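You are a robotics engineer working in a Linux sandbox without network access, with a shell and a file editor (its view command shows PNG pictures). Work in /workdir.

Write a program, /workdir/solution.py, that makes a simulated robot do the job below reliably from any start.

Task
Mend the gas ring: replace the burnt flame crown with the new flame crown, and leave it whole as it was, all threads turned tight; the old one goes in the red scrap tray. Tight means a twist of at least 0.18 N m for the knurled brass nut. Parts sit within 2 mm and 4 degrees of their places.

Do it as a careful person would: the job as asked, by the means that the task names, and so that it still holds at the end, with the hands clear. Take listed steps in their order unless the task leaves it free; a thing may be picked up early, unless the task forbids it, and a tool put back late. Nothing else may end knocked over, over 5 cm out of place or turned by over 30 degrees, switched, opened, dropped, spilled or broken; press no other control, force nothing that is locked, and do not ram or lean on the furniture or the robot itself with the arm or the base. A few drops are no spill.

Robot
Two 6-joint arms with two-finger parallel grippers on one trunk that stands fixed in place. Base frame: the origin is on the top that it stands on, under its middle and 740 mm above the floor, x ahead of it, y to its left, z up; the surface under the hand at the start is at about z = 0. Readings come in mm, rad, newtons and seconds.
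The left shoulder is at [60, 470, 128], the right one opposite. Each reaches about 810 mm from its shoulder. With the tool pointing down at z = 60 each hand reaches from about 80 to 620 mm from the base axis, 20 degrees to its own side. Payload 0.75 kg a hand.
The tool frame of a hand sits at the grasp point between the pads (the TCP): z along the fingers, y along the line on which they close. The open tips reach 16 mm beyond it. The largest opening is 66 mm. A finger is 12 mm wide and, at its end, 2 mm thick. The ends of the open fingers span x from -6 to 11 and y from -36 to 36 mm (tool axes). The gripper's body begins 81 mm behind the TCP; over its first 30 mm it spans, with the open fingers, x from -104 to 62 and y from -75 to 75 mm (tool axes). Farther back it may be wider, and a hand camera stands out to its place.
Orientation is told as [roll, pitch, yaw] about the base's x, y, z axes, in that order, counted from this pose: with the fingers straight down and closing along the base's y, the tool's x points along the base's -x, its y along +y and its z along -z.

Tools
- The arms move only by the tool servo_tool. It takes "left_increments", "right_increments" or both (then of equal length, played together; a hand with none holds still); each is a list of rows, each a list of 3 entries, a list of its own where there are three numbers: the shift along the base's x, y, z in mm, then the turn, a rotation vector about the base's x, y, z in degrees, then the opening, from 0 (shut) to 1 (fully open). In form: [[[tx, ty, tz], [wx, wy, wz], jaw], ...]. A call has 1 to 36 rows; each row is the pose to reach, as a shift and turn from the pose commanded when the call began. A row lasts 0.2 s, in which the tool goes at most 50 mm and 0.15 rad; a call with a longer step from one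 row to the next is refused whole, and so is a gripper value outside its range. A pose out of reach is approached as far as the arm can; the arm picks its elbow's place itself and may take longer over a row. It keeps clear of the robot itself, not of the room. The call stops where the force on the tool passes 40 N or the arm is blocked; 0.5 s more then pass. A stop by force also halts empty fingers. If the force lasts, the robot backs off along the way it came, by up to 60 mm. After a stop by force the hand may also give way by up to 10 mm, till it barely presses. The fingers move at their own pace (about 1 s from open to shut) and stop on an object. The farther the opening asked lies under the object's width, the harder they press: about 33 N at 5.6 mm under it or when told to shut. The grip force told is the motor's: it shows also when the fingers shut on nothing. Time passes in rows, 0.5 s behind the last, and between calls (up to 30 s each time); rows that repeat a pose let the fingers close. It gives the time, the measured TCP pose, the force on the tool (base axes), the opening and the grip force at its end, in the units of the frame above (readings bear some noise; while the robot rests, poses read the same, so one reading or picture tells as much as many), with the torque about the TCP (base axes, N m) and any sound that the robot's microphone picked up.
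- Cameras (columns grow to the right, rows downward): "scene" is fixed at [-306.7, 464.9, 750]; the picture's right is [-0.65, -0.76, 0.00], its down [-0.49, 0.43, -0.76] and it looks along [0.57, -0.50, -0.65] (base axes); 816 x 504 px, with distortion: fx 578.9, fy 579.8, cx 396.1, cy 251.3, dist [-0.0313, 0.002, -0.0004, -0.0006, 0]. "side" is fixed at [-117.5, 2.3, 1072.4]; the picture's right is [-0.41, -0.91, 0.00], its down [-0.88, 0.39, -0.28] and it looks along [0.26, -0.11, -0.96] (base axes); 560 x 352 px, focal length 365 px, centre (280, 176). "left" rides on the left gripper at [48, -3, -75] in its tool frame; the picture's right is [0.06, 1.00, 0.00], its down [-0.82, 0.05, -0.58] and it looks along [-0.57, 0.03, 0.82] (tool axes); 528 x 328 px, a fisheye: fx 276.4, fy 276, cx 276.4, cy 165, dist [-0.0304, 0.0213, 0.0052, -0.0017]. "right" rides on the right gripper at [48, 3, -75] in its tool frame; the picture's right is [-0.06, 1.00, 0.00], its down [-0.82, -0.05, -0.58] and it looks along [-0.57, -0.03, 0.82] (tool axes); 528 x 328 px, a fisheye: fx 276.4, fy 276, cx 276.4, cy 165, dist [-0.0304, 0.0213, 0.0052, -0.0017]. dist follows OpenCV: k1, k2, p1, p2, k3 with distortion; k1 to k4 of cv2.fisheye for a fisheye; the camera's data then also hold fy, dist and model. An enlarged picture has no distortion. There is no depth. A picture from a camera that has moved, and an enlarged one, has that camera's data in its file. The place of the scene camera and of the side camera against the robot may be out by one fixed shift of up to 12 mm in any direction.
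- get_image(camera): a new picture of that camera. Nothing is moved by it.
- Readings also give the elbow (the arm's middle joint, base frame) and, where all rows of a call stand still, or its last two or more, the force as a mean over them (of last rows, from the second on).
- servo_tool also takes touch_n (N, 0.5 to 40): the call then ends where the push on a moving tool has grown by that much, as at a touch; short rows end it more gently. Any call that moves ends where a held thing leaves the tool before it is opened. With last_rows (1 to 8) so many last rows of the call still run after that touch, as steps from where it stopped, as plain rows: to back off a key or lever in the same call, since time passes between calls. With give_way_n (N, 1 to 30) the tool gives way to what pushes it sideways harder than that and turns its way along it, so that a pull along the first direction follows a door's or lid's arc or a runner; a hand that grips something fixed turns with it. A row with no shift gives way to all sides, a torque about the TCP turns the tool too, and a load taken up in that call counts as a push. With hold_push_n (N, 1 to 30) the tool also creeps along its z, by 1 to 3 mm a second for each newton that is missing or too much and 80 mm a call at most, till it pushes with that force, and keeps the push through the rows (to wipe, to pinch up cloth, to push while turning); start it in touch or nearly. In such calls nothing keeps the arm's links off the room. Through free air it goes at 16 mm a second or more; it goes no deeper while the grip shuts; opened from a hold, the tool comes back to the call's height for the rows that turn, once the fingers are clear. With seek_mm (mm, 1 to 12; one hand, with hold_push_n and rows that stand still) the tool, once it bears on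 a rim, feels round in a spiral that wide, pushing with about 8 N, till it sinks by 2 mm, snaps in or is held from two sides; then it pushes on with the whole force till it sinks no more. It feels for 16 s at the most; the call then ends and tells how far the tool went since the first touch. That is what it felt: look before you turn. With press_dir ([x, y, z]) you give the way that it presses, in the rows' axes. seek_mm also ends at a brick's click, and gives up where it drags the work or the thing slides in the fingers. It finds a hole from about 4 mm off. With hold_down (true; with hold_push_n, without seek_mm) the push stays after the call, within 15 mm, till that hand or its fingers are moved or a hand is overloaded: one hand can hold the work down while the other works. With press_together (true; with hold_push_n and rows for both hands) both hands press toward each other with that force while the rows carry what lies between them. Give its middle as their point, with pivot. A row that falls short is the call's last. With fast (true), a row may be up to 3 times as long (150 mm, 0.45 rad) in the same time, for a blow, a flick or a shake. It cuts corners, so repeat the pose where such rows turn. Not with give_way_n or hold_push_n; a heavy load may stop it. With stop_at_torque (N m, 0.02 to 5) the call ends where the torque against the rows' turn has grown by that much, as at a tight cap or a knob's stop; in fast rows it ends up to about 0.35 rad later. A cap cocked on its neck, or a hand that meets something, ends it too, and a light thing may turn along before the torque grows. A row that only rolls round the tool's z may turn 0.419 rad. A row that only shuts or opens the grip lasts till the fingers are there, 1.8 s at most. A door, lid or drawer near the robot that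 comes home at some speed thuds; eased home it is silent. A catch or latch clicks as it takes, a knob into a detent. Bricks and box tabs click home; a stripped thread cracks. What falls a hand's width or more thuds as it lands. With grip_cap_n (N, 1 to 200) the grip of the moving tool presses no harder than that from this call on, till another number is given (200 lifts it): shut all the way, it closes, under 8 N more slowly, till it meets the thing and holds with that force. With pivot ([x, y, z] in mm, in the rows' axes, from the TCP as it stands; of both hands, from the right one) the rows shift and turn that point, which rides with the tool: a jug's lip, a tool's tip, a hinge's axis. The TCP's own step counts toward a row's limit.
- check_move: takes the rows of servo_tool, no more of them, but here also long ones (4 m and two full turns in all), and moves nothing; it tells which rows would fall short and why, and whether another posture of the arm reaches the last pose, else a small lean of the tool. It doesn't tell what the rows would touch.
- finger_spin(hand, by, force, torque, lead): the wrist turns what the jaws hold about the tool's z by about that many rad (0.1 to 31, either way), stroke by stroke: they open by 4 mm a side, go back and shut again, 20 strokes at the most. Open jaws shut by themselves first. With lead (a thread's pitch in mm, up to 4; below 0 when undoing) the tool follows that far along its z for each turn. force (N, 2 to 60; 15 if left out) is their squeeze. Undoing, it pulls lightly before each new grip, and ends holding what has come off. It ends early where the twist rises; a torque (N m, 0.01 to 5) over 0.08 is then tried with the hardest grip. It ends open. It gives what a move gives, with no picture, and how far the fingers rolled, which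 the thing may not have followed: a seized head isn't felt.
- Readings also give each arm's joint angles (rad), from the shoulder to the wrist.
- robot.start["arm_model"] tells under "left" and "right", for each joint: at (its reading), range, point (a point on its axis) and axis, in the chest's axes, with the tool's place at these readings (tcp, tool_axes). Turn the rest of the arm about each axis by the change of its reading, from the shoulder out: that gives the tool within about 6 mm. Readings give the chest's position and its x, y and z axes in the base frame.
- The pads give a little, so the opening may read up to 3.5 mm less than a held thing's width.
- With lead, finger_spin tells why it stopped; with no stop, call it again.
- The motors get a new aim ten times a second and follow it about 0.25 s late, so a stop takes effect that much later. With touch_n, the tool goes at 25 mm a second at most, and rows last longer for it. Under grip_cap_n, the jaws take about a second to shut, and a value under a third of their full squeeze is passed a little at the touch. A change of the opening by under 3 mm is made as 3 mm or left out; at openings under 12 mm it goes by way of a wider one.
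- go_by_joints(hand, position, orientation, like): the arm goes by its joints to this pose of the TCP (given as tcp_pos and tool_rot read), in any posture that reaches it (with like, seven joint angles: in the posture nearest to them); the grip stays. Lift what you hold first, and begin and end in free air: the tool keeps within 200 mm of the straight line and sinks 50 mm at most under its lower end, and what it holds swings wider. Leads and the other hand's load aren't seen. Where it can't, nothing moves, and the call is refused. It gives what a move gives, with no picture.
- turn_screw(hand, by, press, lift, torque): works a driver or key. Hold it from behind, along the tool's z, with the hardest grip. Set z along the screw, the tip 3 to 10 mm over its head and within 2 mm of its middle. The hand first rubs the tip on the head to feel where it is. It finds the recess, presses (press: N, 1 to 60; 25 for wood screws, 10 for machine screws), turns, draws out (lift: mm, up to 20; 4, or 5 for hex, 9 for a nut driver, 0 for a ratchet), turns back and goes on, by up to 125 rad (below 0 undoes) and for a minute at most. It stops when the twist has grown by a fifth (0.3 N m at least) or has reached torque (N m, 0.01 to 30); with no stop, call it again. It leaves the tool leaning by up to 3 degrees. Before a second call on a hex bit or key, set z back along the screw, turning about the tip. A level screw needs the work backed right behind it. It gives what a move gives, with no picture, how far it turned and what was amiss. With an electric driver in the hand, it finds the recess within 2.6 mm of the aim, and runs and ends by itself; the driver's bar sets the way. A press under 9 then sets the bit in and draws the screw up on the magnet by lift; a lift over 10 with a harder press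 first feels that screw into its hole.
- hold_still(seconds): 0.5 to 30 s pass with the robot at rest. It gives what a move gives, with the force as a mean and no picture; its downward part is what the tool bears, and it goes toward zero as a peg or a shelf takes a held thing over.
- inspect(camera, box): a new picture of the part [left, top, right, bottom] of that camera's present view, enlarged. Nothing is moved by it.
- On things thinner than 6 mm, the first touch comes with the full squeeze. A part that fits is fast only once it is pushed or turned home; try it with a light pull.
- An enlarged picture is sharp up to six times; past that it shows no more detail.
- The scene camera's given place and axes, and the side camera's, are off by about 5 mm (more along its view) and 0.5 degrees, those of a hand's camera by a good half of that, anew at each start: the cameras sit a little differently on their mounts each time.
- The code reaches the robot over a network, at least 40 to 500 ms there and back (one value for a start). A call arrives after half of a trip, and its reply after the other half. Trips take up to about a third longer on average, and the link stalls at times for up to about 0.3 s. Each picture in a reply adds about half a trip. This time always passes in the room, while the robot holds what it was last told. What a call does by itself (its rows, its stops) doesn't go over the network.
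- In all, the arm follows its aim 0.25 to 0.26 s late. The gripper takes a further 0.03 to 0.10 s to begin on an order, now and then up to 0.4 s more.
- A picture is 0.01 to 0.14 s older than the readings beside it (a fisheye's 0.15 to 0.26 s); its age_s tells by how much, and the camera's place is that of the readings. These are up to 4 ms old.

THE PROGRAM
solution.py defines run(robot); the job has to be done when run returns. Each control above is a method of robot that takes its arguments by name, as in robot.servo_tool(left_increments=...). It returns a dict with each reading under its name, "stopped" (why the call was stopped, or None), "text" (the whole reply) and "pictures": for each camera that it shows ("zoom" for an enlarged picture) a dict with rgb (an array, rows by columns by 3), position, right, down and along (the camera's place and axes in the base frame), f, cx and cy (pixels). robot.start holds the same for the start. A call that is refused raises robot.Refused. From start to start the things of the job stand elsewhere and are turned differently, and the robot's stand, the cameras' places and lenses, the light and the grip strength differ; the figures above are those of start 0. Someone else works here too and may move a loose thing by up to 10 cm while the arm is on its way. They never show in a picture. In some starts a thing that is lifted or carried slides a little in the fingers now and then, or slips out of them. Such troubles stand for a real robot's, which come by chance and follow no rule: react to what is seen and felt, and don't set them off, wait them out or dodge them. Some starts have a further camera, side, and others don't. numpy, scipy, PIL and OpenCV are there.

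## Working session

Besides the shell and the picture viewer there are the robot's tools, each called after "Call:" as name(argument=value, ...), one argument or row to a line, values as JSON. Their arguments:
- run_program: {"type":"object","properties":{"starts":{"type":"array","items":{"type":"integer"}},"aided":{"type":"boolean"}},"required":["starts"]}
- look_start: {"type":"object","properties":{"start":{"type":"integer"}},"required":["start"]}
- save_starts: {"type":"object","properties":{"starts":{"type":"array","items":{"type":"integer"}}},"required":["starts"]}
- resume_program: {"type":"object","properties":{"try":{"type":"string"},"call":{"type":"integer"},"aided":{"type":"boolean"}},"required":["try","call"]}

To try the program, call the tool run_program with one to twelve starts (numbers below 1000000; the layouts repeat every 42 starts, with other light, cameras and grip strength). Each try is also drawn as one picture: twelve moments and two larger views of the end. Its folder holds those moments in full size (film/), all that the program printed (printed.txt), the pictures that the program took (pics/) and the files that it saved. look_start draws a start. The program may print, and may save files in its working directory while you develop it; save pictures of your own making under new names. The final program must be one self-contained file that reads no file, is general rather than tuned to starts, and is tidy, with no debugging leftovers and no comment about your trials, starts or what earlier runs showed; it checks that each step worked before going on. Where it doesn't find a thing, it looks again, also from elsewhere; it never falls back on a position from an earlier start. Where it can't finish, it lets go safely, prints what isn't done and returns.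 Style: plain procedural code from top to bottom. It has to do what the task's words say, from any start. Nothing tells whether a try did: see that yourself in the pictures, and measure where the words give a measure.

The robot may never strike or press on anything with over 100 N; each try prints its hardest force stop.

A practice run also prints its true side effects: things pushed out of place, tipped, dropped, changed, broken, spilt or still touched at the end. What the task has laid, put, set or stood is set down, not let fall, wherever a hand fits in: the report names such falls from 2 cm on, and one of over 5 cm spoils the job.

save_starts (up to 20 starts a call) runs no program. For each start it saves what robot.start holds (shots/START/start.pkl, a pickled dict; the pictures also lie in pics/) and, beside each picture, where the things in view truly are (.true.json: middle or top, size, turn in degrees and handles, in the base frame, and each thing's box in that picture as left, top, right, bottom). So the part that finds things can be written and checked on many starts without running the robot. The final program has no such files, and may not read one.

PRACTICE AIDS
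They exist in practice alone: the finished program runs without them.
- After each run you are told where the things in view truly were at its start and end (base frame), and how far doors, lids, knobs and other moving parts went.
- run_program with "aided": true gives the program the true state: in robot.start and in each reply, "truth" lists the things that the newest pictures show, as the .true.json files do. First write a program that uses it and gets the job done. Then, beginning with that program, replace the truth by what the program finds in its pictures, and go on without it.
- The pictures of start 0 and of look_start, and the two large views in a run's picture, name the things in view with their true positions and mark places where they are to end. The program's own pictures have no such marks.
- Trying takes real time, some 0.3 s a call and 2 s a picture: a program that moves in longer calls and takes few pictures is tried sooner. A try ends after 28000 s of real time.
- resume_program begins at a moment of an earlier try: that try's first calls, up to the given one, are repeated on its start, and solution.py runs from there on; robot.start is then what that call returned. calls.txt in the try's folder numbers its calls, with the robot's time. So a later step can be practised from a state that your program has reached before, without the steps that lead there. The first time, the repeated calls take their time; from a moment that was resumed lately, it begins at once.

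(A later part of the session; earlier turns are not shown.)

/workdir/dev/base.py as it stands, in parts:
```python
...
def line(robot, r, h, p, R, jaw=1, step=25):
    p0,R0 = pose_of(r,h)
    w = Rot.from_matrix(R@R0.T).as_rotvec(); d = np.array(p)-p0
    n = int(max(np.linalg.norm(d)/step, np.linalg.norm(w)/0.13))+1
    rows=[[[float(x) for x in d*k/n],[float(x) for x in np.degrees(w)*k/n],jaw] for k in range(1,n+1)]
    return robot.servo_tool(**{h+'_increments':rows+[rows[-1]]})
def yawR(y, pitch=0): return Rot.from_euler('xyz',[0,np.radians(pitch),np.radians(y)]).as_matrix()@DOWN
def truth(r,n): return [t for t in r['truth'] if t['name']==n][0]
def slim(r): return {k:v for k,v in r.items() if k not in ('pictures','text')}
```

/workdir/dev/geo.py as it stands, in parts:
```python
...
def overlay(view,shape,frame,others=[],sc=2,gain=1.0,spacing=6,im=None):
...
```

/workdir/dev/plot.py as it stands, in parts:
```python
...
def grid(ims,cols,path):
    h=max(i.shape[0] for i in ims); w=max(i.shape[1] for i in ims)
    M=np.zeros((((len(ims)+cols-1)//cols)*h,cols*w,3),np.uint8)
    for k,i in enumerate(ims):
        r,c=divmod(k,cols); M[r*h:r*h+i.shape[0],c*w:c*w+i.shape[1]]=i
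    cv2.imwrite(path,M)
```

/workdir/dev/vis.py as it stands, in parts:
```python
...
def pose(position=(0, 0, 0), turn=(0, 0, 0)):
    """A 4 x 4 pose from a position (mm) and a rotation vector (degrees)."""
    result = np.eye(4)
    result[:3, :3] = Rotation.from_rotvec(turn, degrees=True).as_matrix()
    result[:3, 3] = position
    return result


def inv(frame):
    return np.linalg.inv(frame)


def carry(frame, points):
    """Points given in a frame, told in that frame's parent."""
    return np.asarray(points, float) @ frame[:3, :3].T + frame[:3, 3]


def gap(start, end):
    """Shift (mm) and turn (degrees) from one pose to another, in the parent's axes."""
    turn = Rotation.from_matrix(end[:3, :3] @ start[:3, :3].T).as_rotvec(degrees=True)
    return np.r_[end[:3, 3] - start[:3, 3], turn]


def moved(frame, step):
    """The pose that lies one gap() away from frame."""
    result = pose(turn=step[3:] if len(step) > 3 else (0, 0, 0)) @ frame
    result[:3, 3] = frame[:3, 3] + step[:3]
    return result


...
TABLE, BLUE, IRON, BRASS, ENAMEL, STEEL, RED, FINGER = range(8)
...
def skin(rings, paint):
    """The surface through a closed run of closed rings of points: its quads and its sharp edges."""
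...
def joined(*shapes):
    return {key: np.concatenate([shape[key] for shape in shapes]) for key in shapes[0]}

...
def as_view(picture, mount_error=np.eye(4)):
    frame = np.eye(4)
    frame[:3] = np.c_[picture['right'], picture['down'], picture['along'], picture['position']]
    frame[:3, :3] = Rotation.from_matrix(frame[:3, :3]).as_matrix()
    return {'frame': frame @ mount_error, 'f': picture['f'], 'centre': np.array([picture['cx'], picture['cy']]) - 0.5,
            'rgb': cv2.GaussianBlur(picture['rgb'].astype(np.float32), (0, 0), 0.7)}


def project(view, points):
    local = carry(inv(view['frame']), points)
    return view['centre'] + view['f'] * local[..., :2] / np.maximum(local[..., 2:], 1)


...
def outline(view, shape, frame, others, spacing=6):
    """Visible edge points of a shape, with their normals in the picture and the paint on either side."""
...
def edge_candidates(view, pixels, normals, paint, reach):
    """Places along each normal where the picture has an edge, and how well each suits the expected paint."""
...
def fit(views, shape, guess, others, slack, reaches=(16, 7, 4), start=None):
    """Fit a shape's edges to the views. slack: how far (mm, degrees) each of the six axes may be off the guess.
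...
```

View /workdir/dev/m1.png

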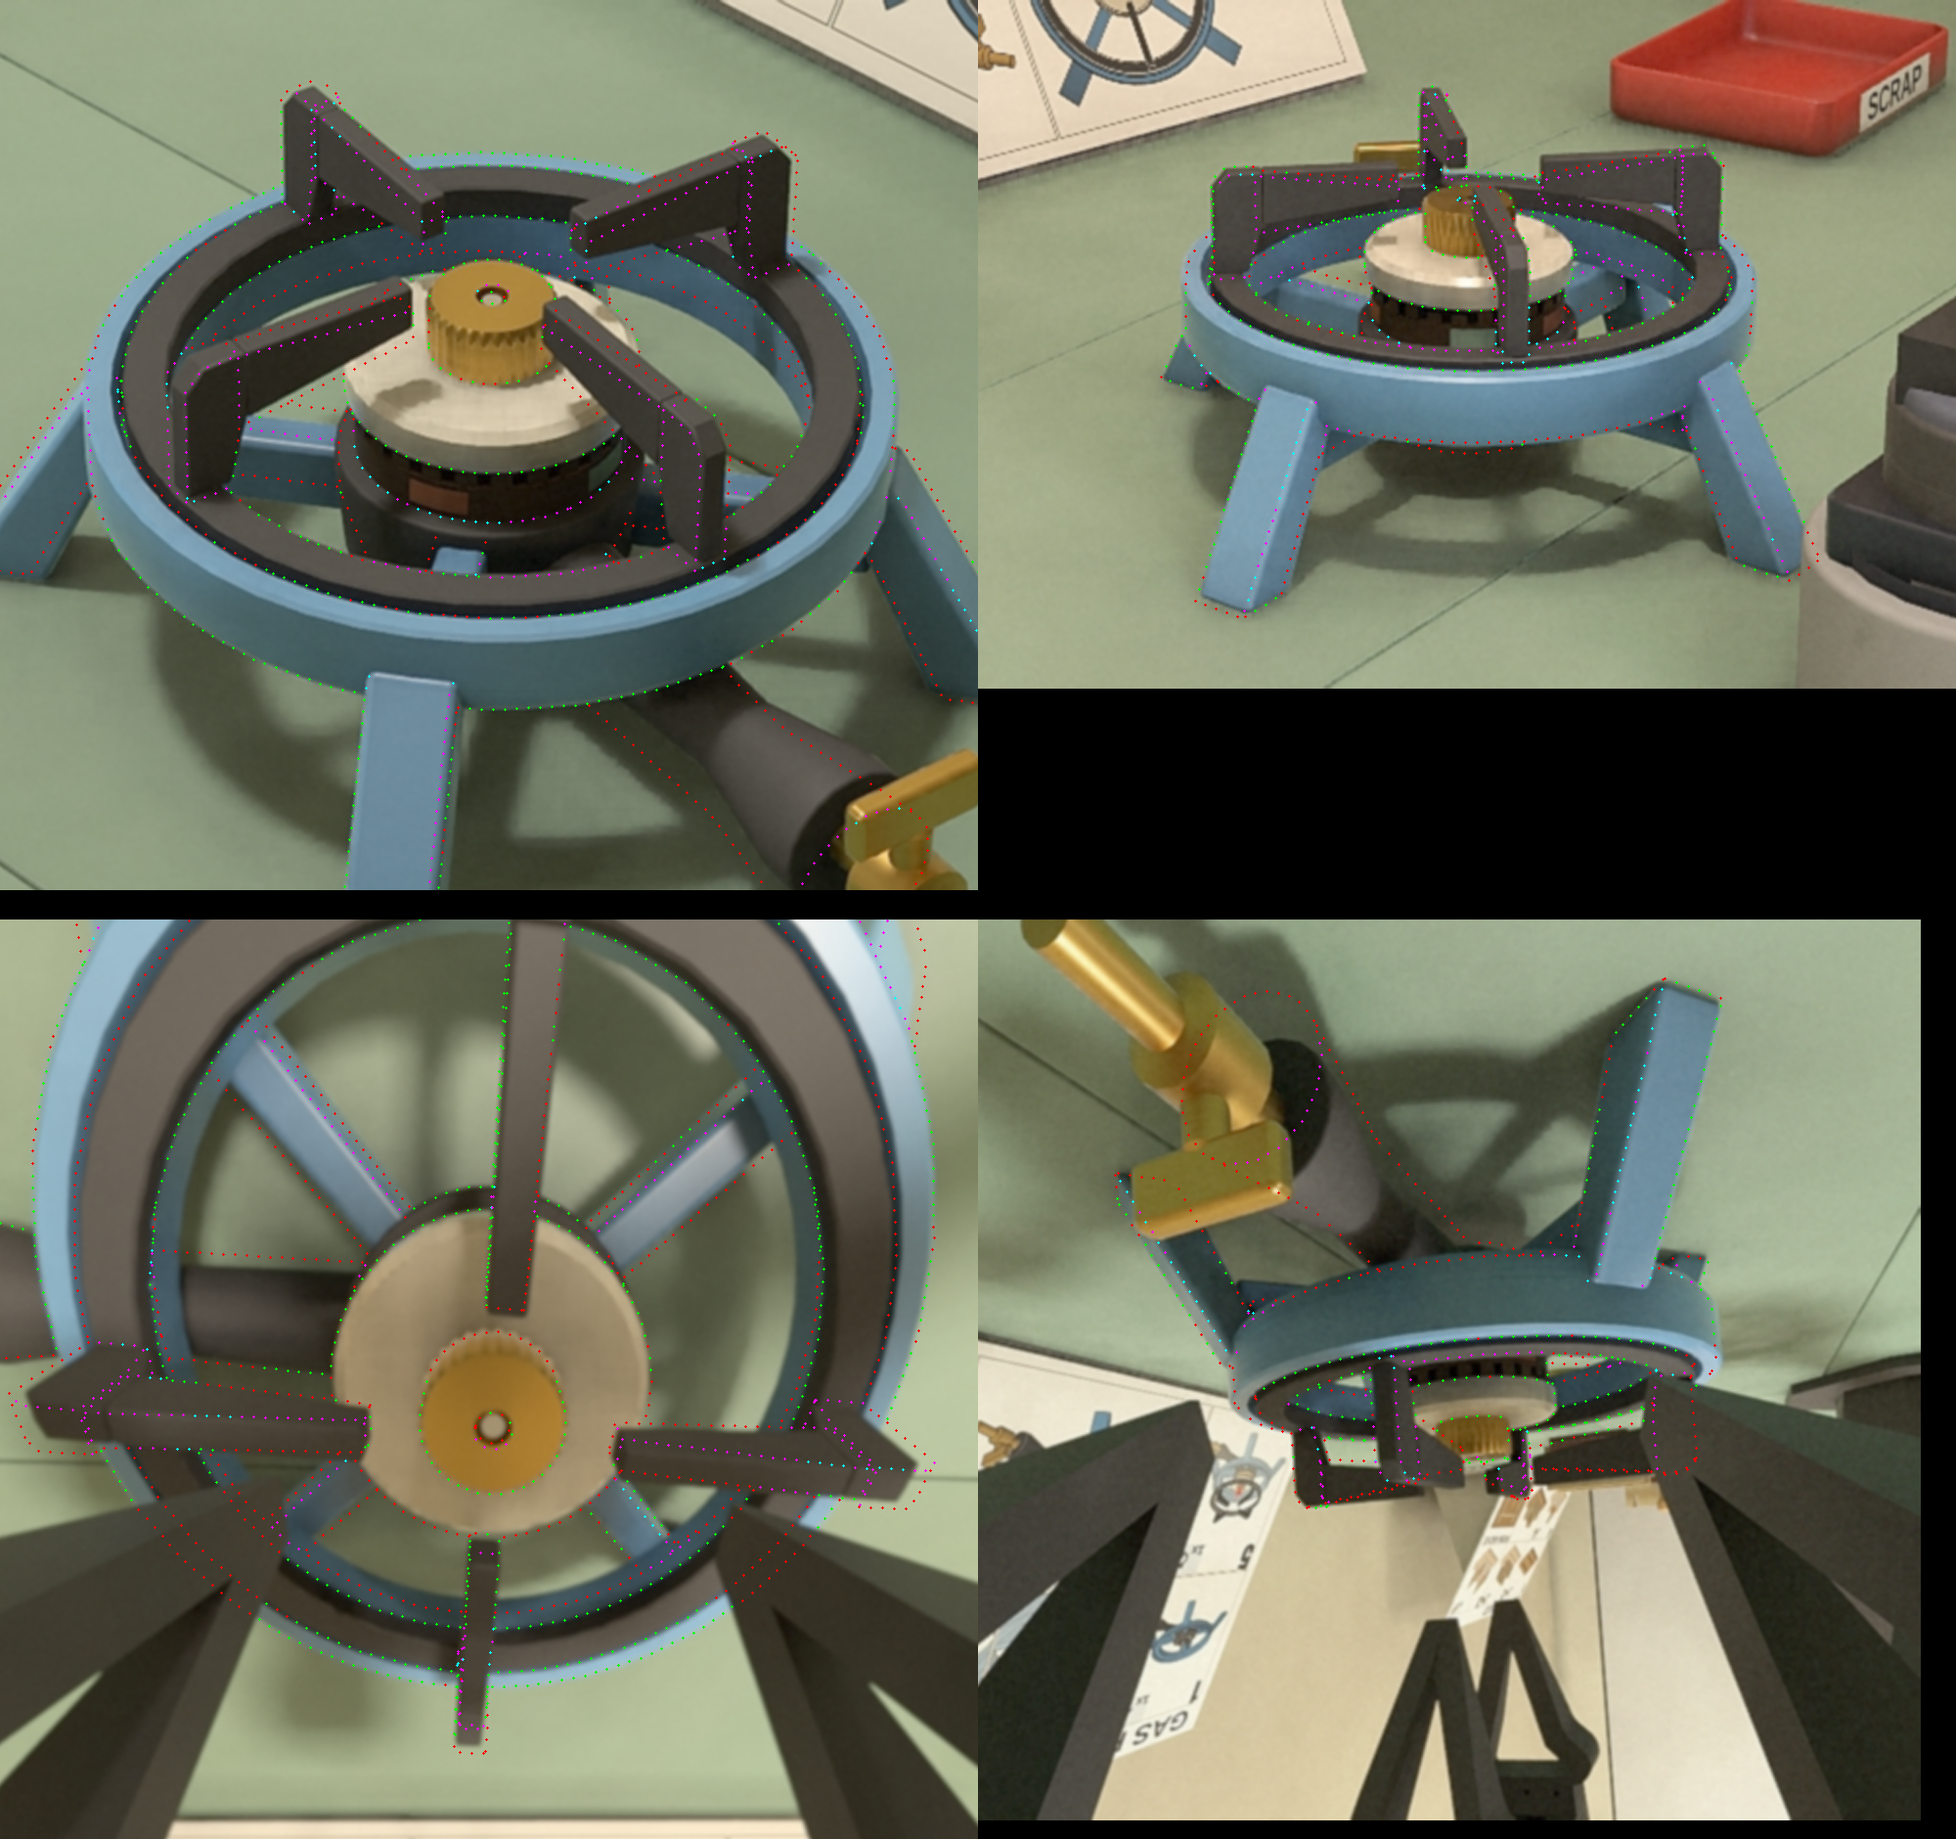

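```bash
cd /workdir; cat > dev/exp5.py <<'E'
def run(robot):
    r = robot.start; log=[]
    c = np.array(truth(r,'knurled brass nut')['centre']); nc=np.array(truth(r,'new flame crown')['centre']); tr=np.array(truth(r,'red scrap tray')['centre'])
    def zz(tag,cam,box):
        p = robot.inspect(camera=cam, box=box)['pictures']['zoom']; log.append((tag,cam,slim(r),p))
    park={'left':[280,480,170],'right':[280,-600,170]}
    for h in park:
        r = line(robot, r, h, [280,park[h][1],280], yawR(0))
        r = line(robot, r, h, park[h], yawR(0))
        for jaw in (0.15,0.55,1):
            r = robot.servo_tool(**{h+'_increments':[[[0,0,0],[0,0,0],jaw]]*2}); zz('fing',h,[130,30,410,230])
    r = line(robot, r, 'right', tr+[0,0,80], yawR(0)); zz('tray','right',[100,0,450,120])
    r = line(robot, r, 'right', tr+[0,0,50], yawR(70)); zz('tray','right',[100,0,450,120])
    r = line(robot, r, 'right', park['right'], yawR(0))
    az=np.degrees(np.arctan2(nc[1]-470,nc[0]-60))
    for y,z in ((0,60),(-50,30),(50,30)):
        r = line(robot, r, 'left', nc+[0,0,z+10], yawR(az+y)); zz('nc','left',[170,10,370,200])
    r = line(robot, r, 'left', park['left'], yawR(0))
    for h,sy in (('left',470),('right',-470)):
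        if np.hypot(c[0]-60,c[1]-sy)>545: continue
        az=np.degrees(np.arctan2(c[1]-sy,c[0]-60))
        for y,z in ((0,100),(0,55),(-60,55),(-120,55),(60,55),(120,55),(0,55)):
            r = line(robot, r, h, c+[0,0,z], yawR(az+y/2))
            r = line(robot, r, h, c+[0,0,z], yawR(az+y)); zz('ring',h,[110,0,430,140])
            if y in (0,60): zz('ringc',h,[190,20,350,190])
        r = line(robot, r, h, park[h], yawR(0))
    pickle.dump((slim(robot.start),log),open('log.pkl','wb'))
E
cat dev/base.py dev/exp5.py > solution.py
```

```text
(no output)
```

Call:
run_program(
  starts=[5,7,11,12,14,17,20,24],
  aided=true,
)

```text
start 5: the program ran to its end; ended at 121 s after 80 calls; force stops 3, the hardest at 64 N; side effects: none; picture: runs/009_start5/film.png
truly, at the start (base frame, mm): cast iron gas ring middle [253.0, -60.0, 41.0], turned -103.0 degrees; new flame crown middle [307.0, 263.0, 7.0], turned 130.0 degrees; enamel burner cap middle [262.0, -21.0, 65.0], turned -103.0 degrees; pan support middle [262.0, -21.0, 75.0], turned -103.0 degrees; knurled brass nut middle [262.0, -21.0, 76.0], turned -103.0 degrees; burnt flame crown middle [262.0, -21.0, 53.0], turned -103.0 degrees; scrap top [434.0, -307.0, 4.0], turned -57.0 degrees; red scrap tray middle [434.0, -307.0, 13.0], turned -57.0 degrees; leaflet middle [575.0, 110.0, 133.0], turned -92.0 degrees
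truly, at the end (base frame, mm): cast iron gas ring middle [253.0, -60.0, 41.0], turned -103.0 degrees; new flame crown middle [307.0, 263.0, 7.0], turned 130.0 degrees; enamel burner cap middle [262.0, -21.0, 65.0], turned -103.0 degrees; pan support middle [262.0, -21.0, 75.0], turned -103.0 degrees; knurled brass nut middle [262.0, -21.0, 76.0], turned -103.0 degrees; burnt flame crown middle [262.0, -21.0, 53.0], turned -103.0 degrees; scrap top [434.0, -307.0, 4.0], turned -57.0 degrees; short mould end middle [360.0, 582.0, 35.0], turned 0.0 degrees; short mould end middle [360.0, 638.0, 35.0], turned 0.0 degrees; draining block middle [360.0, 610.0, 10.0], turned -90.0 degrees; red scrap tray middle [434.0, -307.0, 13.0], turned -57.0 degrees

start 7: the program ran to its end; ended at 104 s after 54 calls; force stops 2, the hardest at 60 N; side effects: none; picture: runs/009_start7/film.png
truly, at the start (base frame, mm): cast iron gas ring middle [293.0, 27.0, 41.0], turned -24.0 degrees; new flame crown middle [400.0, 341.0, 7.0], turned 125.0 degrees; enamel burner cap middle [256.0, 44.0, 65.0], turned -24.0 degrees; pan support middle [256.0, 44.0, 75.0], turned -24.0 degrees; knurled brass nut middle [256.0, 44.0, 76.0], turned -24.0 degrees; burnt flame crown middle [256.0, 44.0, 53.0], turned -24.0 degrees; scrap top [431.0, -402.0, 4.0], turned -65.0 degrees; leaflet middle [618.0, -91.0, 133.0], turned -90.0 degrees; red scrap tray middle [431.0, -402.0, 13.0], turned -65.0 degrees; short mould end middle [360.0, 582.0, 35.0], turned 0.0 degrees
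truly, at the end (base frame, mm): cast iron gas ring middle [293.0, 27.0, 41.0], turned -24.0 degrees; new flame crown middle [400.0, 341.0, 7.0], turned 125.0 degrees; enamel burner cap middle [256.0, 44.0, 65.0], turned -24.0 degrees; pan support middle [256.0, 44.0, 75.0], turned -24.0 degrees; knurled brass nut middle [256.0, 44.0, 76.0], turned -24.0 degrees; burnt flame crown middle [256.0, 44.0, 53.0], turned -24.0 degrees; scrap top [431.0, -402.0, 4.0], turned -65.0 degrees; short mould end middle [360.0, 582.0, 35.0], turned 0.0 degrees; short mould end middle [360.0, 638.0, 35.0], turned 0.0 degrees; draining block middle [360.0, 610.0, 10.0], turned -90.0 degrees; red scrap tray middle [431.0, -402.0, 13.0], turned -65.0 degrees

start 11: the program ran to its end; ended at 134 s after 80 calls; force stops 0; side effects: none; picture: runs/009_start11/film.png
truly, at the start (base frame, mm): cast iron gas ring middle [220.0, -69.0, 41.0], turned -84.0 degrees; new flame crown middle [271.0, 281.0, 7.0], turned -4.0 degrees; enamel burner cap middle [215.0, -29.0, 65.0], turned -84.0 degrees; pan support middle [215.0, -29.0, 75.0], turned -84.0 degrees; knurled brass nut middle [215.0, -29.0, 76.0], turned -84.0 degrees; burnt flame crown middle [215.0, -29.0, 53.0], turned -84.0 degrees; scrap top [407.0, -502.0, 4.0], turned -55.0 degrees; leaflet middle [594.0, -178.0, 133.0], turned -84.0 degrees; red scrap tray middle [407.0, -502.0, 13.0], turned -55.0 degrees
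truly, at the end (base frame, mm): cast iron gas ring middle [220.0, -69.0, 41.0], turned -84.0 degrees; new flame crown middle [271.0, 281.0, 7.0], turned -4.0 degrees; enamel burner cap middle [215.0, -29.0, 65.0], turned -84.0 degrees; pan support middle [215.0, -29.0, 75.0], turned -84.0 degrees; knurled brass nut middle [215.0, -29.0, 76.0], turned -84.0 degrees; burnt flame crown middle [215.0, -29.0, 53.0], turned -84.0 degrees; scrap top [407.0, -502.0, 4.0], turned -55.0 degrees; short mould end middle [360.0, 482.0, 35.0], turned 0.0 degrees; short mould end middle [360.0, 538.0, 35.0], turned 0.0 degrees; draining block middle [360.0, 510.0, 10.0], turned -90.0 degrees; red scrap tray middle [407.0, -502.0, 13.0], turned -55.0 degrees; butter mould base middle [320.0, 880.0, 11.0], turned -90.0 degrees

start 12: the program ran to its end; ended at 81 s after 54 calls; force stops 3, the hardest at 62 N; side effects: none; picture: runs/009_start12/film.png
truly, at the start (base frame, mm): cast iron gas ring middle [266.0, 20.0, 41.0], turned -64.0 degrees; new flame crown middle [363.0, 305.0, 7.0], turned -120.0 degrees; enamel burner cap middle [248.0, 56.0, 65.0], turned -64.0 degrees; pan support middle [248.0, 56.0, 75.0], turned -64.0 degrees; knurled brass nut middle [248.0, 56.0, 76.0], turned -64.0 degrees; burnt flame crown middle [248.0, 56.0, 53.0], turned -64.0 degrees; scrap top [234.0, -285.0, 4.0], turned -94.0 degrees; leaflet middle [565.0, -135.0, 133.0], turned -88.0 degrees; red scrap tray middle [234.0, -285.0, 13.0], turned -94.0 degrees
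truly, at the end (base frame, mm): cast iron gas ring middle [266.0, 20.0, 41.0], turned -64.0 degrees; new flame crown middle [363.0, 305.0, 7.0], turned -120.0 degrees; enamel burner cap middle [248.0, 56.0, 65.0], turned -64.0 degrees; pan support middle [248.0, 56.0, 75.0], turned -64.0 degrees; knurled brass nut middle [248.0, 56.0, 76.0], turned -64.0 degrees; burnt flame crown middle [248.0, 56.0, 53.0], turned -64.0 degrees; scrap top [234.0, -285.0, 4.0], turned -94.0 degrees; short mould end middle [360.0, 582.0, 35.0], turned 0.0 degrees; draining block middle [360.0, 610.0, 10.0], turned -90.0 degrees; short mould end middle [360.0, 638.0, 35.0], turned 0.0 degrees; red scrap tray middle [234.0, -285.0, 13.0], turned -94.0 degrees

start 14: the program ran to its end; ended at 139 s after 80 calls; force stops 0; side effects: none; picture: runs/009_start14/film.png
truly, at the start (base frame, mm): cast iron gas ring middle [277.0, -18.0, 41.0], turned -68.0 degrees; new flame crown middle [196.0, 410.0, 7.0], turned 12.0 degrees; enamel burner cap middle [262.0, 19.0, 65.0], turned -68.0 degrees; pan support middle [262.0, 19.0, 75.0], turned -68.0 degrees; knurled brass nut middle [262.0, 19.0, 76.0], turned -68.0 degrees; burnt flame crown middle [262.0, 19.0, 53.0], turned -68.0 degrees; scrap top [241.0, -357.0, 4.0], turned -107.0 degrees; leaflet middle [561.0, -92.0, 133.0], turned -79.0 degrees; red scrap tray middle [241.0, -357.0, 13.0], turned -107.0 degrees; short mould end middle [360.0, 532.0, 35.0], turned 0.0 degrees
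truly, at the end (base frame, mm): cast iron gas ring middle [277.0, -18.0, 41.0], turned -68.0 degrees; new flame crown middle [196.0, 410.0, 7.0], turned 12.0 degrees; enamel burner cap middle [262.0, 19.0, 65.0], turned -68.0 degrees; pan support middle [262.0, 19.0, 75.0], turned -68.0 degrees; knurled brass nut middle [262.0, 19.0, 76.0], turned -68.0 degrees; burnt flame crown middle [262.0, 19.0, 53.0], turned -68.0 degrees; scrap top [241.0, -357.0, 4.0], turned -107.0 degrees; short mould end middle [360.0, 532.0, 35.0], turned 0.0 degrees; short mould end middle [360.0, 588.0, 35.0], turned 0.0 degrees; draining block middle [360.0, 560.0, 10.0], turned -90.0 degrees; red scrap tray middle [241.0, -357.0, 13.0], turned -107.0 degrees

start 17: the program ran to its end; ended at 134 s after 80 calls; force stops 4, the hardest at 65 N; side effects: none; picture: runs/009_start17/film.png
truly, at the start (base frame, mm): cast iron gas ring middle [244.0, -61.0, 41.0], turned -50.0 degrees; new flame crown middle [297.0, 404.0, 7.0], turned 39.0 degrees; enamel burner cap middle [218.0, -30.0, 65.0], turned -50.0 degrees; pan support middle [218.0, -30.0, 75.0], turned -50.0 degrees; knurled brass nut middle [218.0, -30.0, 76.0], turned -50.0 degrees; burnt flame crown middle [218.0, -30.0, 53.0], turned -50.0 degrees; scrap top [229.0, -427.0, 4.0], turned -85.0 degrees; leaflet middle [608.0, -48.0, 133.0], turned -85.0 degrees; red scrap tray middle [229.0, -427.0, 13.0], turned -85.0 degrees
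truly, at the end (base frame, mm): cast iron gas ring middle [244.0, -61.0, 41.0], turned -50.0 degrees; new flame crown middle [297.0, 404.0, 7.0], turned 39.0 degrees; enamel burner cap middle [218.0, -30.0, 65.0], turned -50.0 degrees; pan support middle [218.0, -30.0, 75.0], turned -50.0 degrees; knurled brass nut middle [218.0, -30.0, 76.0], turned -50.0 degrees; burnt flame crown middle [218.0, -30.0, 53.0], turned -50.0 degrees; scrap top [229.0, -427.0, 4.0], turned -85.0 degrees; short mould end middle [360.0, 582.0, 35.0], turned 0.0 degrees; red scrap tray middle [229.0, -427.0, 13.0], turned -85.0 degrees; short mould end middle [360.0, 638.0, 35.0], turned 0.0 degrees; draining block middle [360.0, 610.0, 10.0], turned -90.0 degrees

start 20: the program ran to its end; ended at 84 s after 54 calls; force stops 3, the hardest at 48 N; side effects: none; picture: runs/009_start20/film.png
truly, at the start (base frame, mm): cast iron gas ring middle [245.0, 15.0, 41.0], turned -70.0 degrees; new flame crown middle [212.0, 215.0, 7.0], turned 171.0 degrees; enamel burner cap middle [231.0, 53.0, 65.0], turned -70.0 degrees; pan support middle [231.0, 53.0, 75.0], turned -70.0 degrees; knurled brass nut middle [231.0, 53.0, 76.0], turned -70.0 degrees; burnt flame crown middle [231.0, 53.0, 53.0], turned -70.0 degrees; scrap top [323.0, -348.0, 4.0], turned -107.0 degrees; red scrap tray middle [323.0, -348.0, 13.0], turned -107.0 degrees; leaflet middle [575.0, -7.0, 133.0], turned -91.0 degrees
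truly, at the end (base frame, mm): cast iron gas ring middle [245.0, 15.0, 41.0], turned -70.0 degrees; new flame crown middle [212.0, 215.0, 7.0], turned 171.0 degrees; enamel burner cap middle [231.0, 53.0, 65.0], turned -70.0 degrees; pan support middle [231.0, 53.0, 75.0], turned -70.0 degrees; knurled brass nut middle [231.0, 53.0, 76.0], turned -70.0 degrees; burnt flame crown middle [231.0, 53.0, 53.0], turned -70.0 degrees; scrap top [323.0, -348.0, 4.0], turned -107.0 degrees; short mould end middle [360.0, 582.0, 35.0], turned 0.0 degrees; draining block middle [360.0, 610.0, 10.0], turned -90.0 degrees; short mould end middle [360.0, 638.0, 35.0], turned 0.0 degrees; red scrap tray middle [323.0, -348.0, 13.0], turned -107.0 degrees

start 24: the program ran to its end; ended at 115 s after 80 calls; force stops 4, the hardest at 60 N; side effects: none; picture: runs/009_start24/film.png
truly, at the start (base frame, mm): cast iron gas ring middle [246.0, -38.0, 41.0], turned -33.0 degrees; new flame crown middle [295.0, 339.0, 7.0], turned 34.0 degrees; enamel burner cap middle [212.0, -16.0, 65.0], turned -33.0 degrees; pan support middle [212.0, -16.0, 75.0], turned -33.0 degrees; knurled brass nut middle [212.0, -16.0, 76.0], turned -33.0 degrees; burnt flame crown middle [212.0, -16.0, 53.0], turned -33.0 degrees; scrap top [256.0, -308.0, 4.0], turned -94.0 degrees; leaflet middle [577.0, 99.0, 133.0], turned -89.0 degrees; red scrap tray middle [256.0, -308.0, 13.0], turned -94.0 degrees
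truly, at the end (base frame, mm): cast iron gas ring middle [246.0, -38.0, 41.0], turned -33.0 degrees; new flame crown middle [295.0, 339.0, 7.0], turned 34.0 degrees; enamel burner cap middle [212.0, -16.0, 65.0], turned -33.0 degrees; pan support middle [212.0, -16.0, 75.0], turned -33.0 degrees; knurled brass nut middle [212.0, -16.0, 76.0], turned -33.0 degrees; burnt flame crown middle [212.0, -16.0, 53.0], turned -33.0 degrees; scrap top [256.0, -308.0, 4.0], turned -94.0 degrees; short mould end middle [360.0, 582.0, 35.0], turned 0.0 degrees; short mould end middle [360.0, 638.0, 35.0], turned 0.0 degrees; draining block middle [360.0, 610.0, 10.0], turned -90.0 degrees; red scrap tray middle [256.0, -308.0, 13.0], turned -94.0 degrees
```

```bash
cd /workdir; grep -v "s inspect$\|s servo_tool$" runs/009_start{5,7,12,20}/calls.txt | cut -c1-220 | head -20; python3 - <<'E'
import pickle
for s in (12,20):
    st,log=pickle.load(open(f'/workdir/runs/009_start{s}/log.pkl','rb'))
    for tag,h,r,p in log:
        if tag!='ringc' and tag!='fing': print(s,tag,h,r['time_s'],r[h+'_tcp_pos'],r[h+'_tool_rot'],r[h+'_joint angles'][6],r['stopped'])
E
```

```text
12 tray right 25.5 [231.7, -292.0, 93.8] [-0.022, -0.005, 0.005] 0.822 None
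12 tray right 28.6 [237.1, -278.9, 65.7] [0.016, -0.009, 1.215] -0.417 None
12 nc left 35.0 [359.7, 311.4, 75.3] [0.003, 0.007, -0.488] 0.002 None
12 nc left 37.5 [368.3, 302.1, 51.4] [-0.012, -0.012, -1.371] -0.892 None
12 nc left 41.4 [362.9, 304.9, 44.0] [0.019, -0.002, 0.365] 0.88 None
12 ring left 49.6 [247.3, 57.4, 175.7] [0.002, 0.003, -1.157] -0.012 None
12 ring left 52.2 [244.7, 54.9, 128.8] [-0.002, -0.002, -1.145] 0.005 None
12 ring left 56.2 [247.0, 57.5, 128.5] [-0.011, -0.004, -2.19] -1.051 None
12 ring left 60.1 [247.1, 55.7, 131.6] [-0.002, -0.026, 3.043] -2.108 None
12 ring left 67.4 [251.6, 54.0, 125.5] [0.019, -0.007, -0.089] 1.059 None
12 ring left 71.2 [248.1, 59.0, 131.4] [0.005, -0.026, 0.939] 2.093 None
12 ring left 76.6 [250.4, 52.5, 131.1] [-0.005, -0.002, -1.15] -0.01 None
20 tray right 25.4 [321.2, -350.6, 94.3] [-0.012, -0.002, 0.003] 0.438 None
20 tray right 28.5 [324.6, -345.6, 65.3] [0.007, -0.009, 1.215] -0.792 None
20 nc left 35.3 [211.4, 221.1, 75.7] [0.0, 0.007, -1.019] 0.005 None
20 nc left 37.8 [214.8, 210.1, 51.3] [0.0, -0.017, -1.915] -0.899 None
20 nc left 41.7 [211.9, 215.5, 45.4] [0.004, 0.002, -0.171] 0.864 None
20 ring left 51.0 [230.7, 52.1, 176.5] [0.005, 0.004, -1.194] -0.009 None
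20 ring left 53.8 [228.9, 52.6, 130.9] [-0.003, -0.003, -1.187] -0.003 None
20 ring left 57.8 [231.1, 53.6, 128.0] [-0.015, -0.005, -2.232] -1.059 None
20 ring left 61.8 [228.9, 52.2, 132.5] [0.007, -0.033, 3.014] -2.105 None
20 ring left 69.1 [233.8, 49.6, 126.1] [0.016, -0.009, -0.127] 1.061 None
20 ring left 73.2 [231.5, 55.9, 131.2] [-0.005, -0.024, 0.901] 2.094 None
20 ring left 78.8 [233.6, 50.6, 126.1] [-0.006, 0.007, -1.176] -0.003 None
```

View /workdir/runs/009_start12/film.png

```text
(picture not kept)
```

```bash
cd /workdir; python3 - <<'E'
import pickle
for s in (5,7,11,12,14,17,20,24):
    st,log=pickle.load(open(f'/workdir/runs/009_start{s}/log.pkl','rb'))
    print(s,log[0][2]['left_tcp_pos'],log[3][2]['right_tcp_pos'],log[3][2]['right_wrist_force'],log[8][2]['right_tcp_pos'],[t['centre'] for t in log[0][2]['truth'] if 'drain' in t['name']])
E
cat > dev/bundle.py <<'E'
import sys,time,pickle,json; sys.path.insert(0,'dev')
from geo import *; from plot import grid
np.set_printoptions(precision=2,suppress=True,linewidth=200)
def locate(shape,pts):
    a=shape['edges'][:,0]; d=shape['edges'][:,1]-a
    t=np.clip((pts@d.T-np.sum(a*d,1))/np.sum(d*d,1),0,1)
    dist=np.sum(pts**2,1)[:,None]-2*pts@a.T+np.sum(a*a,1)-2*t*(pts@d.T-np.sum(a*d,1))+t*t*np.sum(d*d,1)
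    i=dist.argmin(1); return i,t[np.arange(len(pts)),i]
def bundle(obs,g,keys,sig,reaches,g0=None):
    """obs: list of dict(views, build, frame, others, slack, guess)"""
    g0=g0 or dict(g)
    for reach in reaches:
        cache={}; rows=[]
        for o in obs:
            b=o['build']
            if b not in cache:
                S=b(g); dS=[]
                for k in keys:
                    S2=b({**g,k:g[k]+0.002}); dS.append((S2['edges'][:,:2]-S['edges'][:,:2])/0.002 if len(S2['edges'])==len(S['edges']) else 0*S['edges'][:,:2])
                cache[b]=S,dS
            S,dS=cache[b]; F=o['frame']; acc=[]
            for v in o['views']:
                p,n,pa=outline(v,S,F,o['others'],5)
                if not len(p): continue
                px=project(v,carry(F,p)); i,t=locate(S,p)
                J=[np.sum((project(v,carry(moved(F,0.01*a),p))-px)*n,1)/0.01 for a in np.eye(6)]
                K=[np.sum((project(v,carry(F,p+0.01*(d[i,0]*(1-t[:,None])+d[i,1]*t[:,None])))-px)*n,1)/0.01 for d in dS]
                acc.append((np.transpose(J),np.transpose(K),*edge_candidates(v,px,n,pa,reach),pa[0]!=pa[1]))
            rows.append([np.concatenate(c) for c in zip(*acc)])
        dg=np.zeros(len(keys)); dp=np.zeros((len(obs),6)); sg=np.array([sig.get(k,sig['*']) for k in keys])
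        for w in np.geomspace(reach/2,max(reach/8,0.7),10):
            A=np.diag(sg**-2.); bb=np.array([g0[k]-g[k] for k in keys])*sg**-2.; st=[]
            for o,(J,K,pl,me,tel),d in zip(obs,rows,dp):
                W=me*np.exp(-.5*((pl-(J@d+K@dg)[:,None])/w)**2); tot=W.sum(1)+1e-9; aim=(W*pl).sum(1)/tot; tr=tot/(tot+.3)/(1+w)**2
                sl=np.array(o['slack'],float)
                H=np.linalg.inv((J.T*tr)@J+np.diag(sl**-2)); gj=(J.T*tr)@aim-gap(o['guess'],o['frame'])*sl**-2; C=(J.T*tr)@K
                A+=(K.T*tr)@K-C.T@H@C; bb+=(K.T*tr)@aim-C.T@H@gj; st.append((H,gj,C)); o['q']=np.mean(tot[tel]>.25)
            dg=np.linalg.solve(A,bb); dp=[H@(gj-C@dg) for H,gj,C in st]
        for k,d in zip(keys,dg): g[k]=float(g[k]+d)
        for k in g:
            if k in('rc','ic','sc','bc','hc','cc','cd'): g[k]=max(g[k],0.15)
        for o,d in zip(obs,dp): o['frame']=moved(o['frame'],d)
        print(reach,'q',round(np.mean([o['q'] for o in obs]),3),flush=True)
    print({k:round(g[k],2) for k in keys})
    return g
def search(views,S,T,others,slack,span=(-8,0,8),reaches=(24,12,6)):
    best=None
    for dx in span:
        for dy in span:
            res=fit(views,S,T,others,slack,reaches,moved(T,views[0]['frame'][:3,:3]@[dx,dy,0]))
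            if best is None or res[1]>best[1]: best=res
    return best
def tool(r,h):
    T=pose(r[h+'_tcp_pos']); T[:3,:3]=Rotation.from_euler('xyz',r[h+'_tool_rot']).as_matrix()@np.diag([-1.,1,-1]); return T
E
cat >> dev/geo.py <<'E'
GF=dict(x0=-6,x1=6,zt=16,t=2,y0=0,X0=-16,X1=16,T=22,Y0=0,zt1=16)
def fingers(g,w):
    out=[]
    for s in (-1,1):
        tip=np.array([(g['x0'],g['y0'],g['zt']),(g['x1'],g['y0'],g['zt1']),(g['x1'],g['t'],g['zt1']),(g['x0'],g['t'],g['zt'])],float)
        root=np.array([(g['X0'],g['Y0'],-25),(g['X1'],g['Y0'],-25),(g['X1'],g['T'],-25),(g['X0'],g['T'],-25)],float)
        rings=np.array([0*tip+tip.mean(0),tip,root,0*root+root.mean(0)])
        out.append(skin((rings+[0,w/2,0])*[1,s,1],FINGER))
    return joined(*out)
E
cat > dev/fit2.py <<'E'
from bundle import *
ims=[]
for s in (11,14):
    st,log=pickle.load(open(f'runs/009_start{s}/log.pkl','rb'))
    for tag,h,r,p in log[:6][(0 if s==11 else 3):][:3]:
        v=as_view(p); T=tool(r,h); S=fingers(GF,r[h+'_width'])
        ims.append(overlay(v,S,T,sc=1,gain=1.5))
grid(ims,3,'dev/m1.png')
E
python3 dev/fit2.py
```

```text
5 [276.9, 479.6, 171.7] [287.5, -550.2, 235.8] [0.1, 0.2, -0.7] [301.8, -549.9, 160.1] [[360.0, 610.0, 10.0]]
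7 [278.2, 480.8, 171.8] [287.6, -551.5, 233.0] [-1.3, 1.3, -1.3] [301.0, -550.0, 159.7] [[360.0, 610.0, 10.0]]
11 [277.5, 481.5, 172.8] [283.1, -606.5, 173.5] [0.0, -1.3, 1.2] [279.6, -598.3, 167.1] [[360.0, 510.0, 10.0]]
12 [279.0, 479.0, 171.8] [286.2, -551.6, 225.4] [-2.0, 1.2, -2.8] [279.6, -549.8, 157.4] [[360.0, 610.0, 10.0]]
14 [275.6, 481.6, 169.3] [282.2, -602.5, 174.6] [0.8, -0.7, 2.1] [275.1, -598.8, 164.4] [[360.0, 560.0, 10.0]]
17 [278.0, 482.6, 172.7] [289.2, -550.1, 229.8] [1.1, 1.1, 0.4] [276.0, -546.6, 145.2] [[360.0, 610.0, 10.0]]
20 [277.1, 480.8, 171.9] [285.2, -550.4, 249.3] [-0.5, 0.2, -1.4] [291.1, -547.4, 154.1] [[360.0, 610.0, 10.0]]
24 [277.6, 480.0, 171.0] [288.8, -553.5, 234.1] [0.0, 2.0, 1.1] [280.3, -550.7, 155.9] [[360.0, 610.0, 10.0]]
```

View /workdir/dev/m1.png

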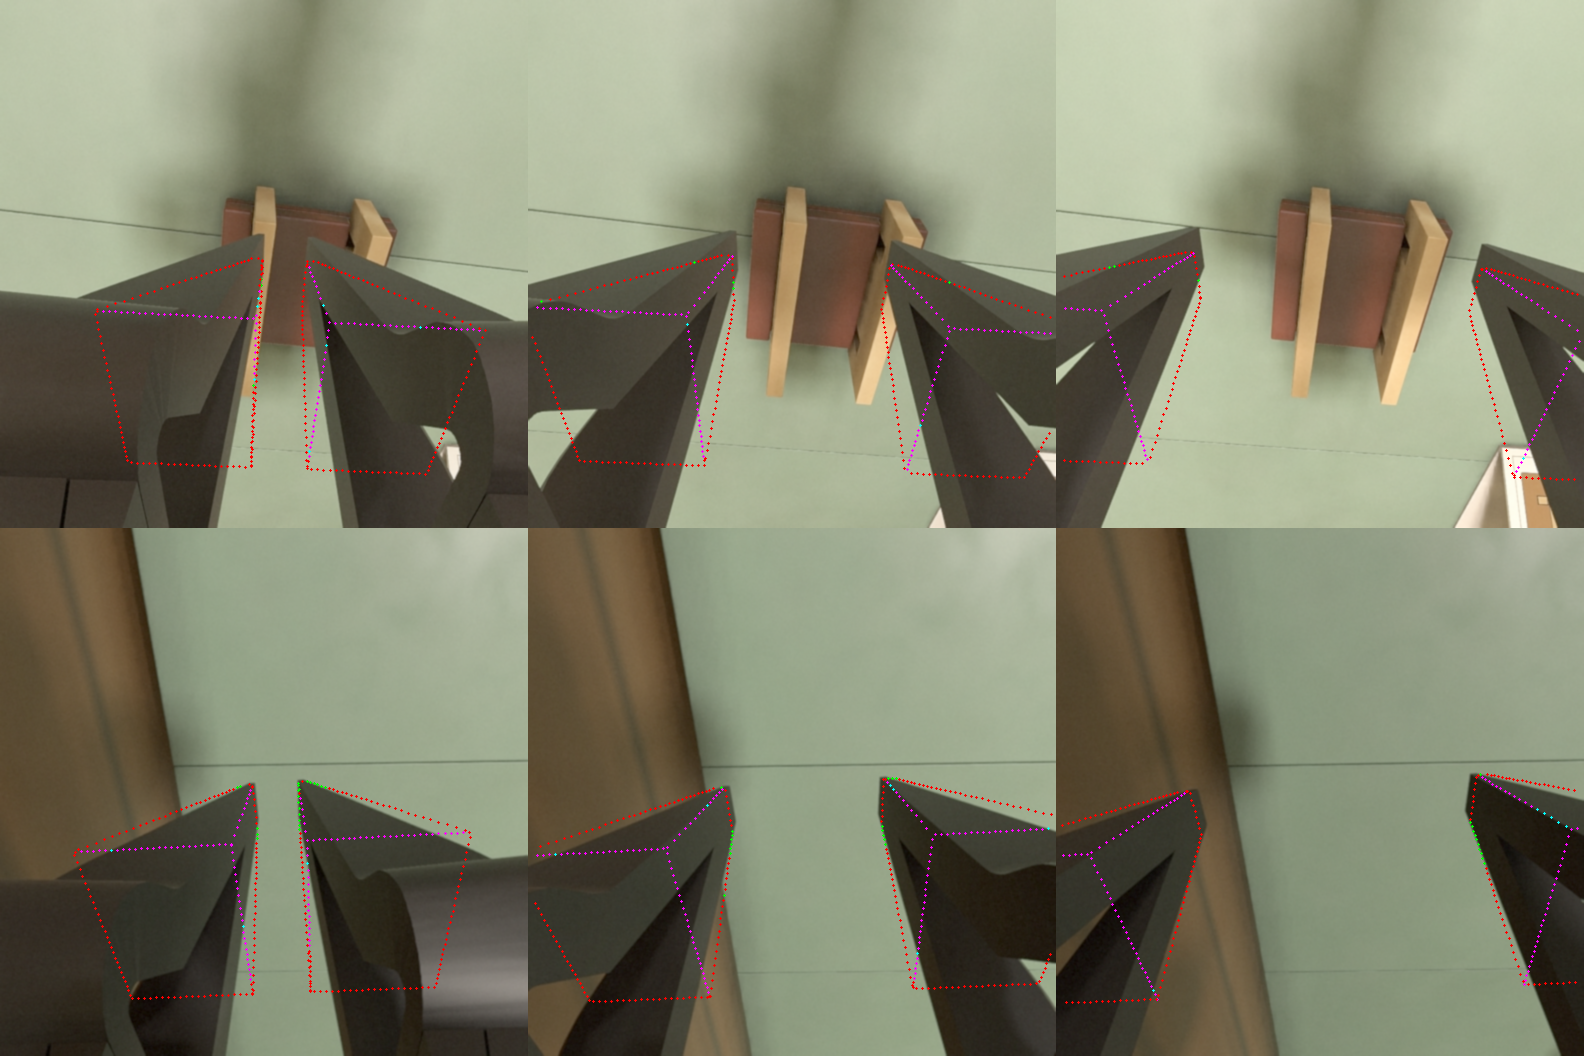

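```bash
cd /workdir; python3 - <<'E'
import re
s=open('dev/bundle.py').read()
old=s[s.index("            b=o['build']"):s.index("                p,n,pa=outline")]
new='''            F=o['frame']; acc=[]
            for v in o['views']:
                b=v.get('build',o.get('build'))
                if b not in cache:
                    S=b(g); dS=[]
                    for k in keys:
                        S2=b({**g,k:g[k]+0.002}); dS.append((S2['edges'][:,:2]-S['edges'][:,:2])/0.002 if len(S2['edges'])==len(S['edges']) else 0*S['edges'][:,:2])
                    cache[b]=S,dS
                S,dS=cache[b]
'''
open('dev/bundle.py','w').write(s.replace(old,new))
s=open('dev/geo.py').read()
s=s.replace("""    return joined(*out)
""","""    S=joined(*out); S['edges']=S['edges'][S['edges'][:,:2,2].max(1)>0]
    R=joined(*[skin((np.array([[(x*k,22+y*k,z) for x,y in ((-21,-20),(21,-20),(21,20),(-21,20))] for k,z in ((0,-22),(1,-22),(1,-60),(0,-60))])+[0,w/2,0])*[1,s,1],FINGER) for s in (-1,1)])
    R['edges']=R['edges'][:0]
    return joined(S,R)
""")
open('dev/geo.py','w').write(s)
E
cat > dev/fit2.py <<'E'
from bundle import *
obs=[]; g=dict(GF); g.update(Y0=1.5,X0=-14)
for s in (5,7,11,12,14,17,20,24):
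    st,log=pickle.load(open(f'runs/009_start{s}/log.pkl','rb'))
    for part in (log[:3],log[3:6]):
        V=[]
        for tag,h,r,p in part:
            v=as_view(p); C=inv(tool(r,h))@v['frame']; v['frame']=C; v['build']=(lambda g,w=r[h+'_width']:fingers(g,w)); V.append(v)
        for v in V: v['frame']=V[0]['frame']
        F=search([V[1]],V[1]['build'](g),np.eye(4),[],[3,3,3,.3,.3,.3],(-3,0,3))[0]
        obs.append(dict(views=V,frame=F,guess=np.eye(4),slack=[2.5,2.5,2.5,.3,.3,.3],others=[],id=(s,h,C[:3,3])))
g=bundle(obs,g,list(g),{'*':3,'y0':0.3},(16,10,8,6,4,4,4))
for o in obs: print(o['id'],gap(np.eye(4),o['frame']),round(o['q'],2))
json.dump(g,open('dev/gf.json','w'))
grid([overlay(v,v['build'](g),o['frame'],sc=1,gain=1.5)[180:] for o in (obs[4],obs[9]) for v in o['views']],3,'dev/m1.png')
E
python3 dev/fit2.py
```

```text
16 q 0.727
10 q 0.721
8 q 0.714
6 q 0.704
4 q 0.701
4 q 0.702
4 q 0.701
{'x0': -2.31, 'x1': 7.75, 'zt': 17.49, 't': 1.54, 'y0': -0.07, 'X0': -17.7, 'X1': 16.12, 'T': 21.0, 'Y0': 4.28, 'zt1': 17.62}
(5, 'left', array([ 46.82,  -2.09, -74.14])) [ 1.79  0.31 -0.48 -0.08 -0.07  0.24] 0.79
(5, 'right', array([ 47.19,   2.93, -73.84])) [ 3.29 -1.33  1.03  0.09 -0.13 -0.13] 0.72
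(7, 'left', array([ 48.38,  -3.3 , -74.14])) [-1.72 -3.    4.08  0.17  0.15 -0.09] 0.81
(7, 'right', array([ 47.92,   2.86, -74.13])) [ 3.18  1.13 -1.95  0.18  0.11  0.16] 0.62
(11, 'left', array([ 47.93,  -3.75, -73.83])) [2.42 0.25 2.57 0.17 0.16 0.12] 0.69
(11, 'right', array([ 47.8 ,   2.39, -74.08])) [ 1.44 -0.94 -0.55  0.2  -0.04 -0.42] 0.69
(12, 'left', array([ 47.95,  -3.25, -74.38])) [-0.32  0.49  1.94  0.01  0.09  0.03] 0.81
(12, 'right', array([ 47.84,   2.62, -74.53])) [-3.07 -0.13  2.36  0.15  0.08  0.03] 0.8
(14, 'left', array([ 46.77,  -2.  , -74.03])) [ 0.97  2.73 -5.6   0.02 -0.27 -1.08] 0.34
(14, 'right', array([ 47.01,   2.95, -74.28])) [ 0.54 -1.73 -4.08  0.07 -0.27  1.31] 0.37
(17, 'left', array([ 45.67,  -3.36, -71.91])) [-7.43  0.6   7.43 -0.15  0.18  0.05] 0.75
(17, 'right', array([ 47.63,   2.41, -74.49])) [-0.07  0.76 -2.79  0.07  0.15  0.08] 0.7
(20, 'left', array([ 48.6,  -3.3, -74.3])) [ 4.8   3.34  0.01 -0.2   0.07  0.23] 0.87
(20, 'right', array([ 48.12,   3.06, -73.92])) [ 0.58  1.13  2.78  0.02  0.04 -0.01] 0.74
(24, 'left', array([ 47.2 ,  -2.1 , -74.19])) [-5.73  1.61  0.61  0.23 -0.08 -0.2 ] 0.79
(24, 'right', array([ 47.26,   2.96, -74.55])) [ 0.78  0.31 -4.41  0.2  -0.2  -0.14] 0.72
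```

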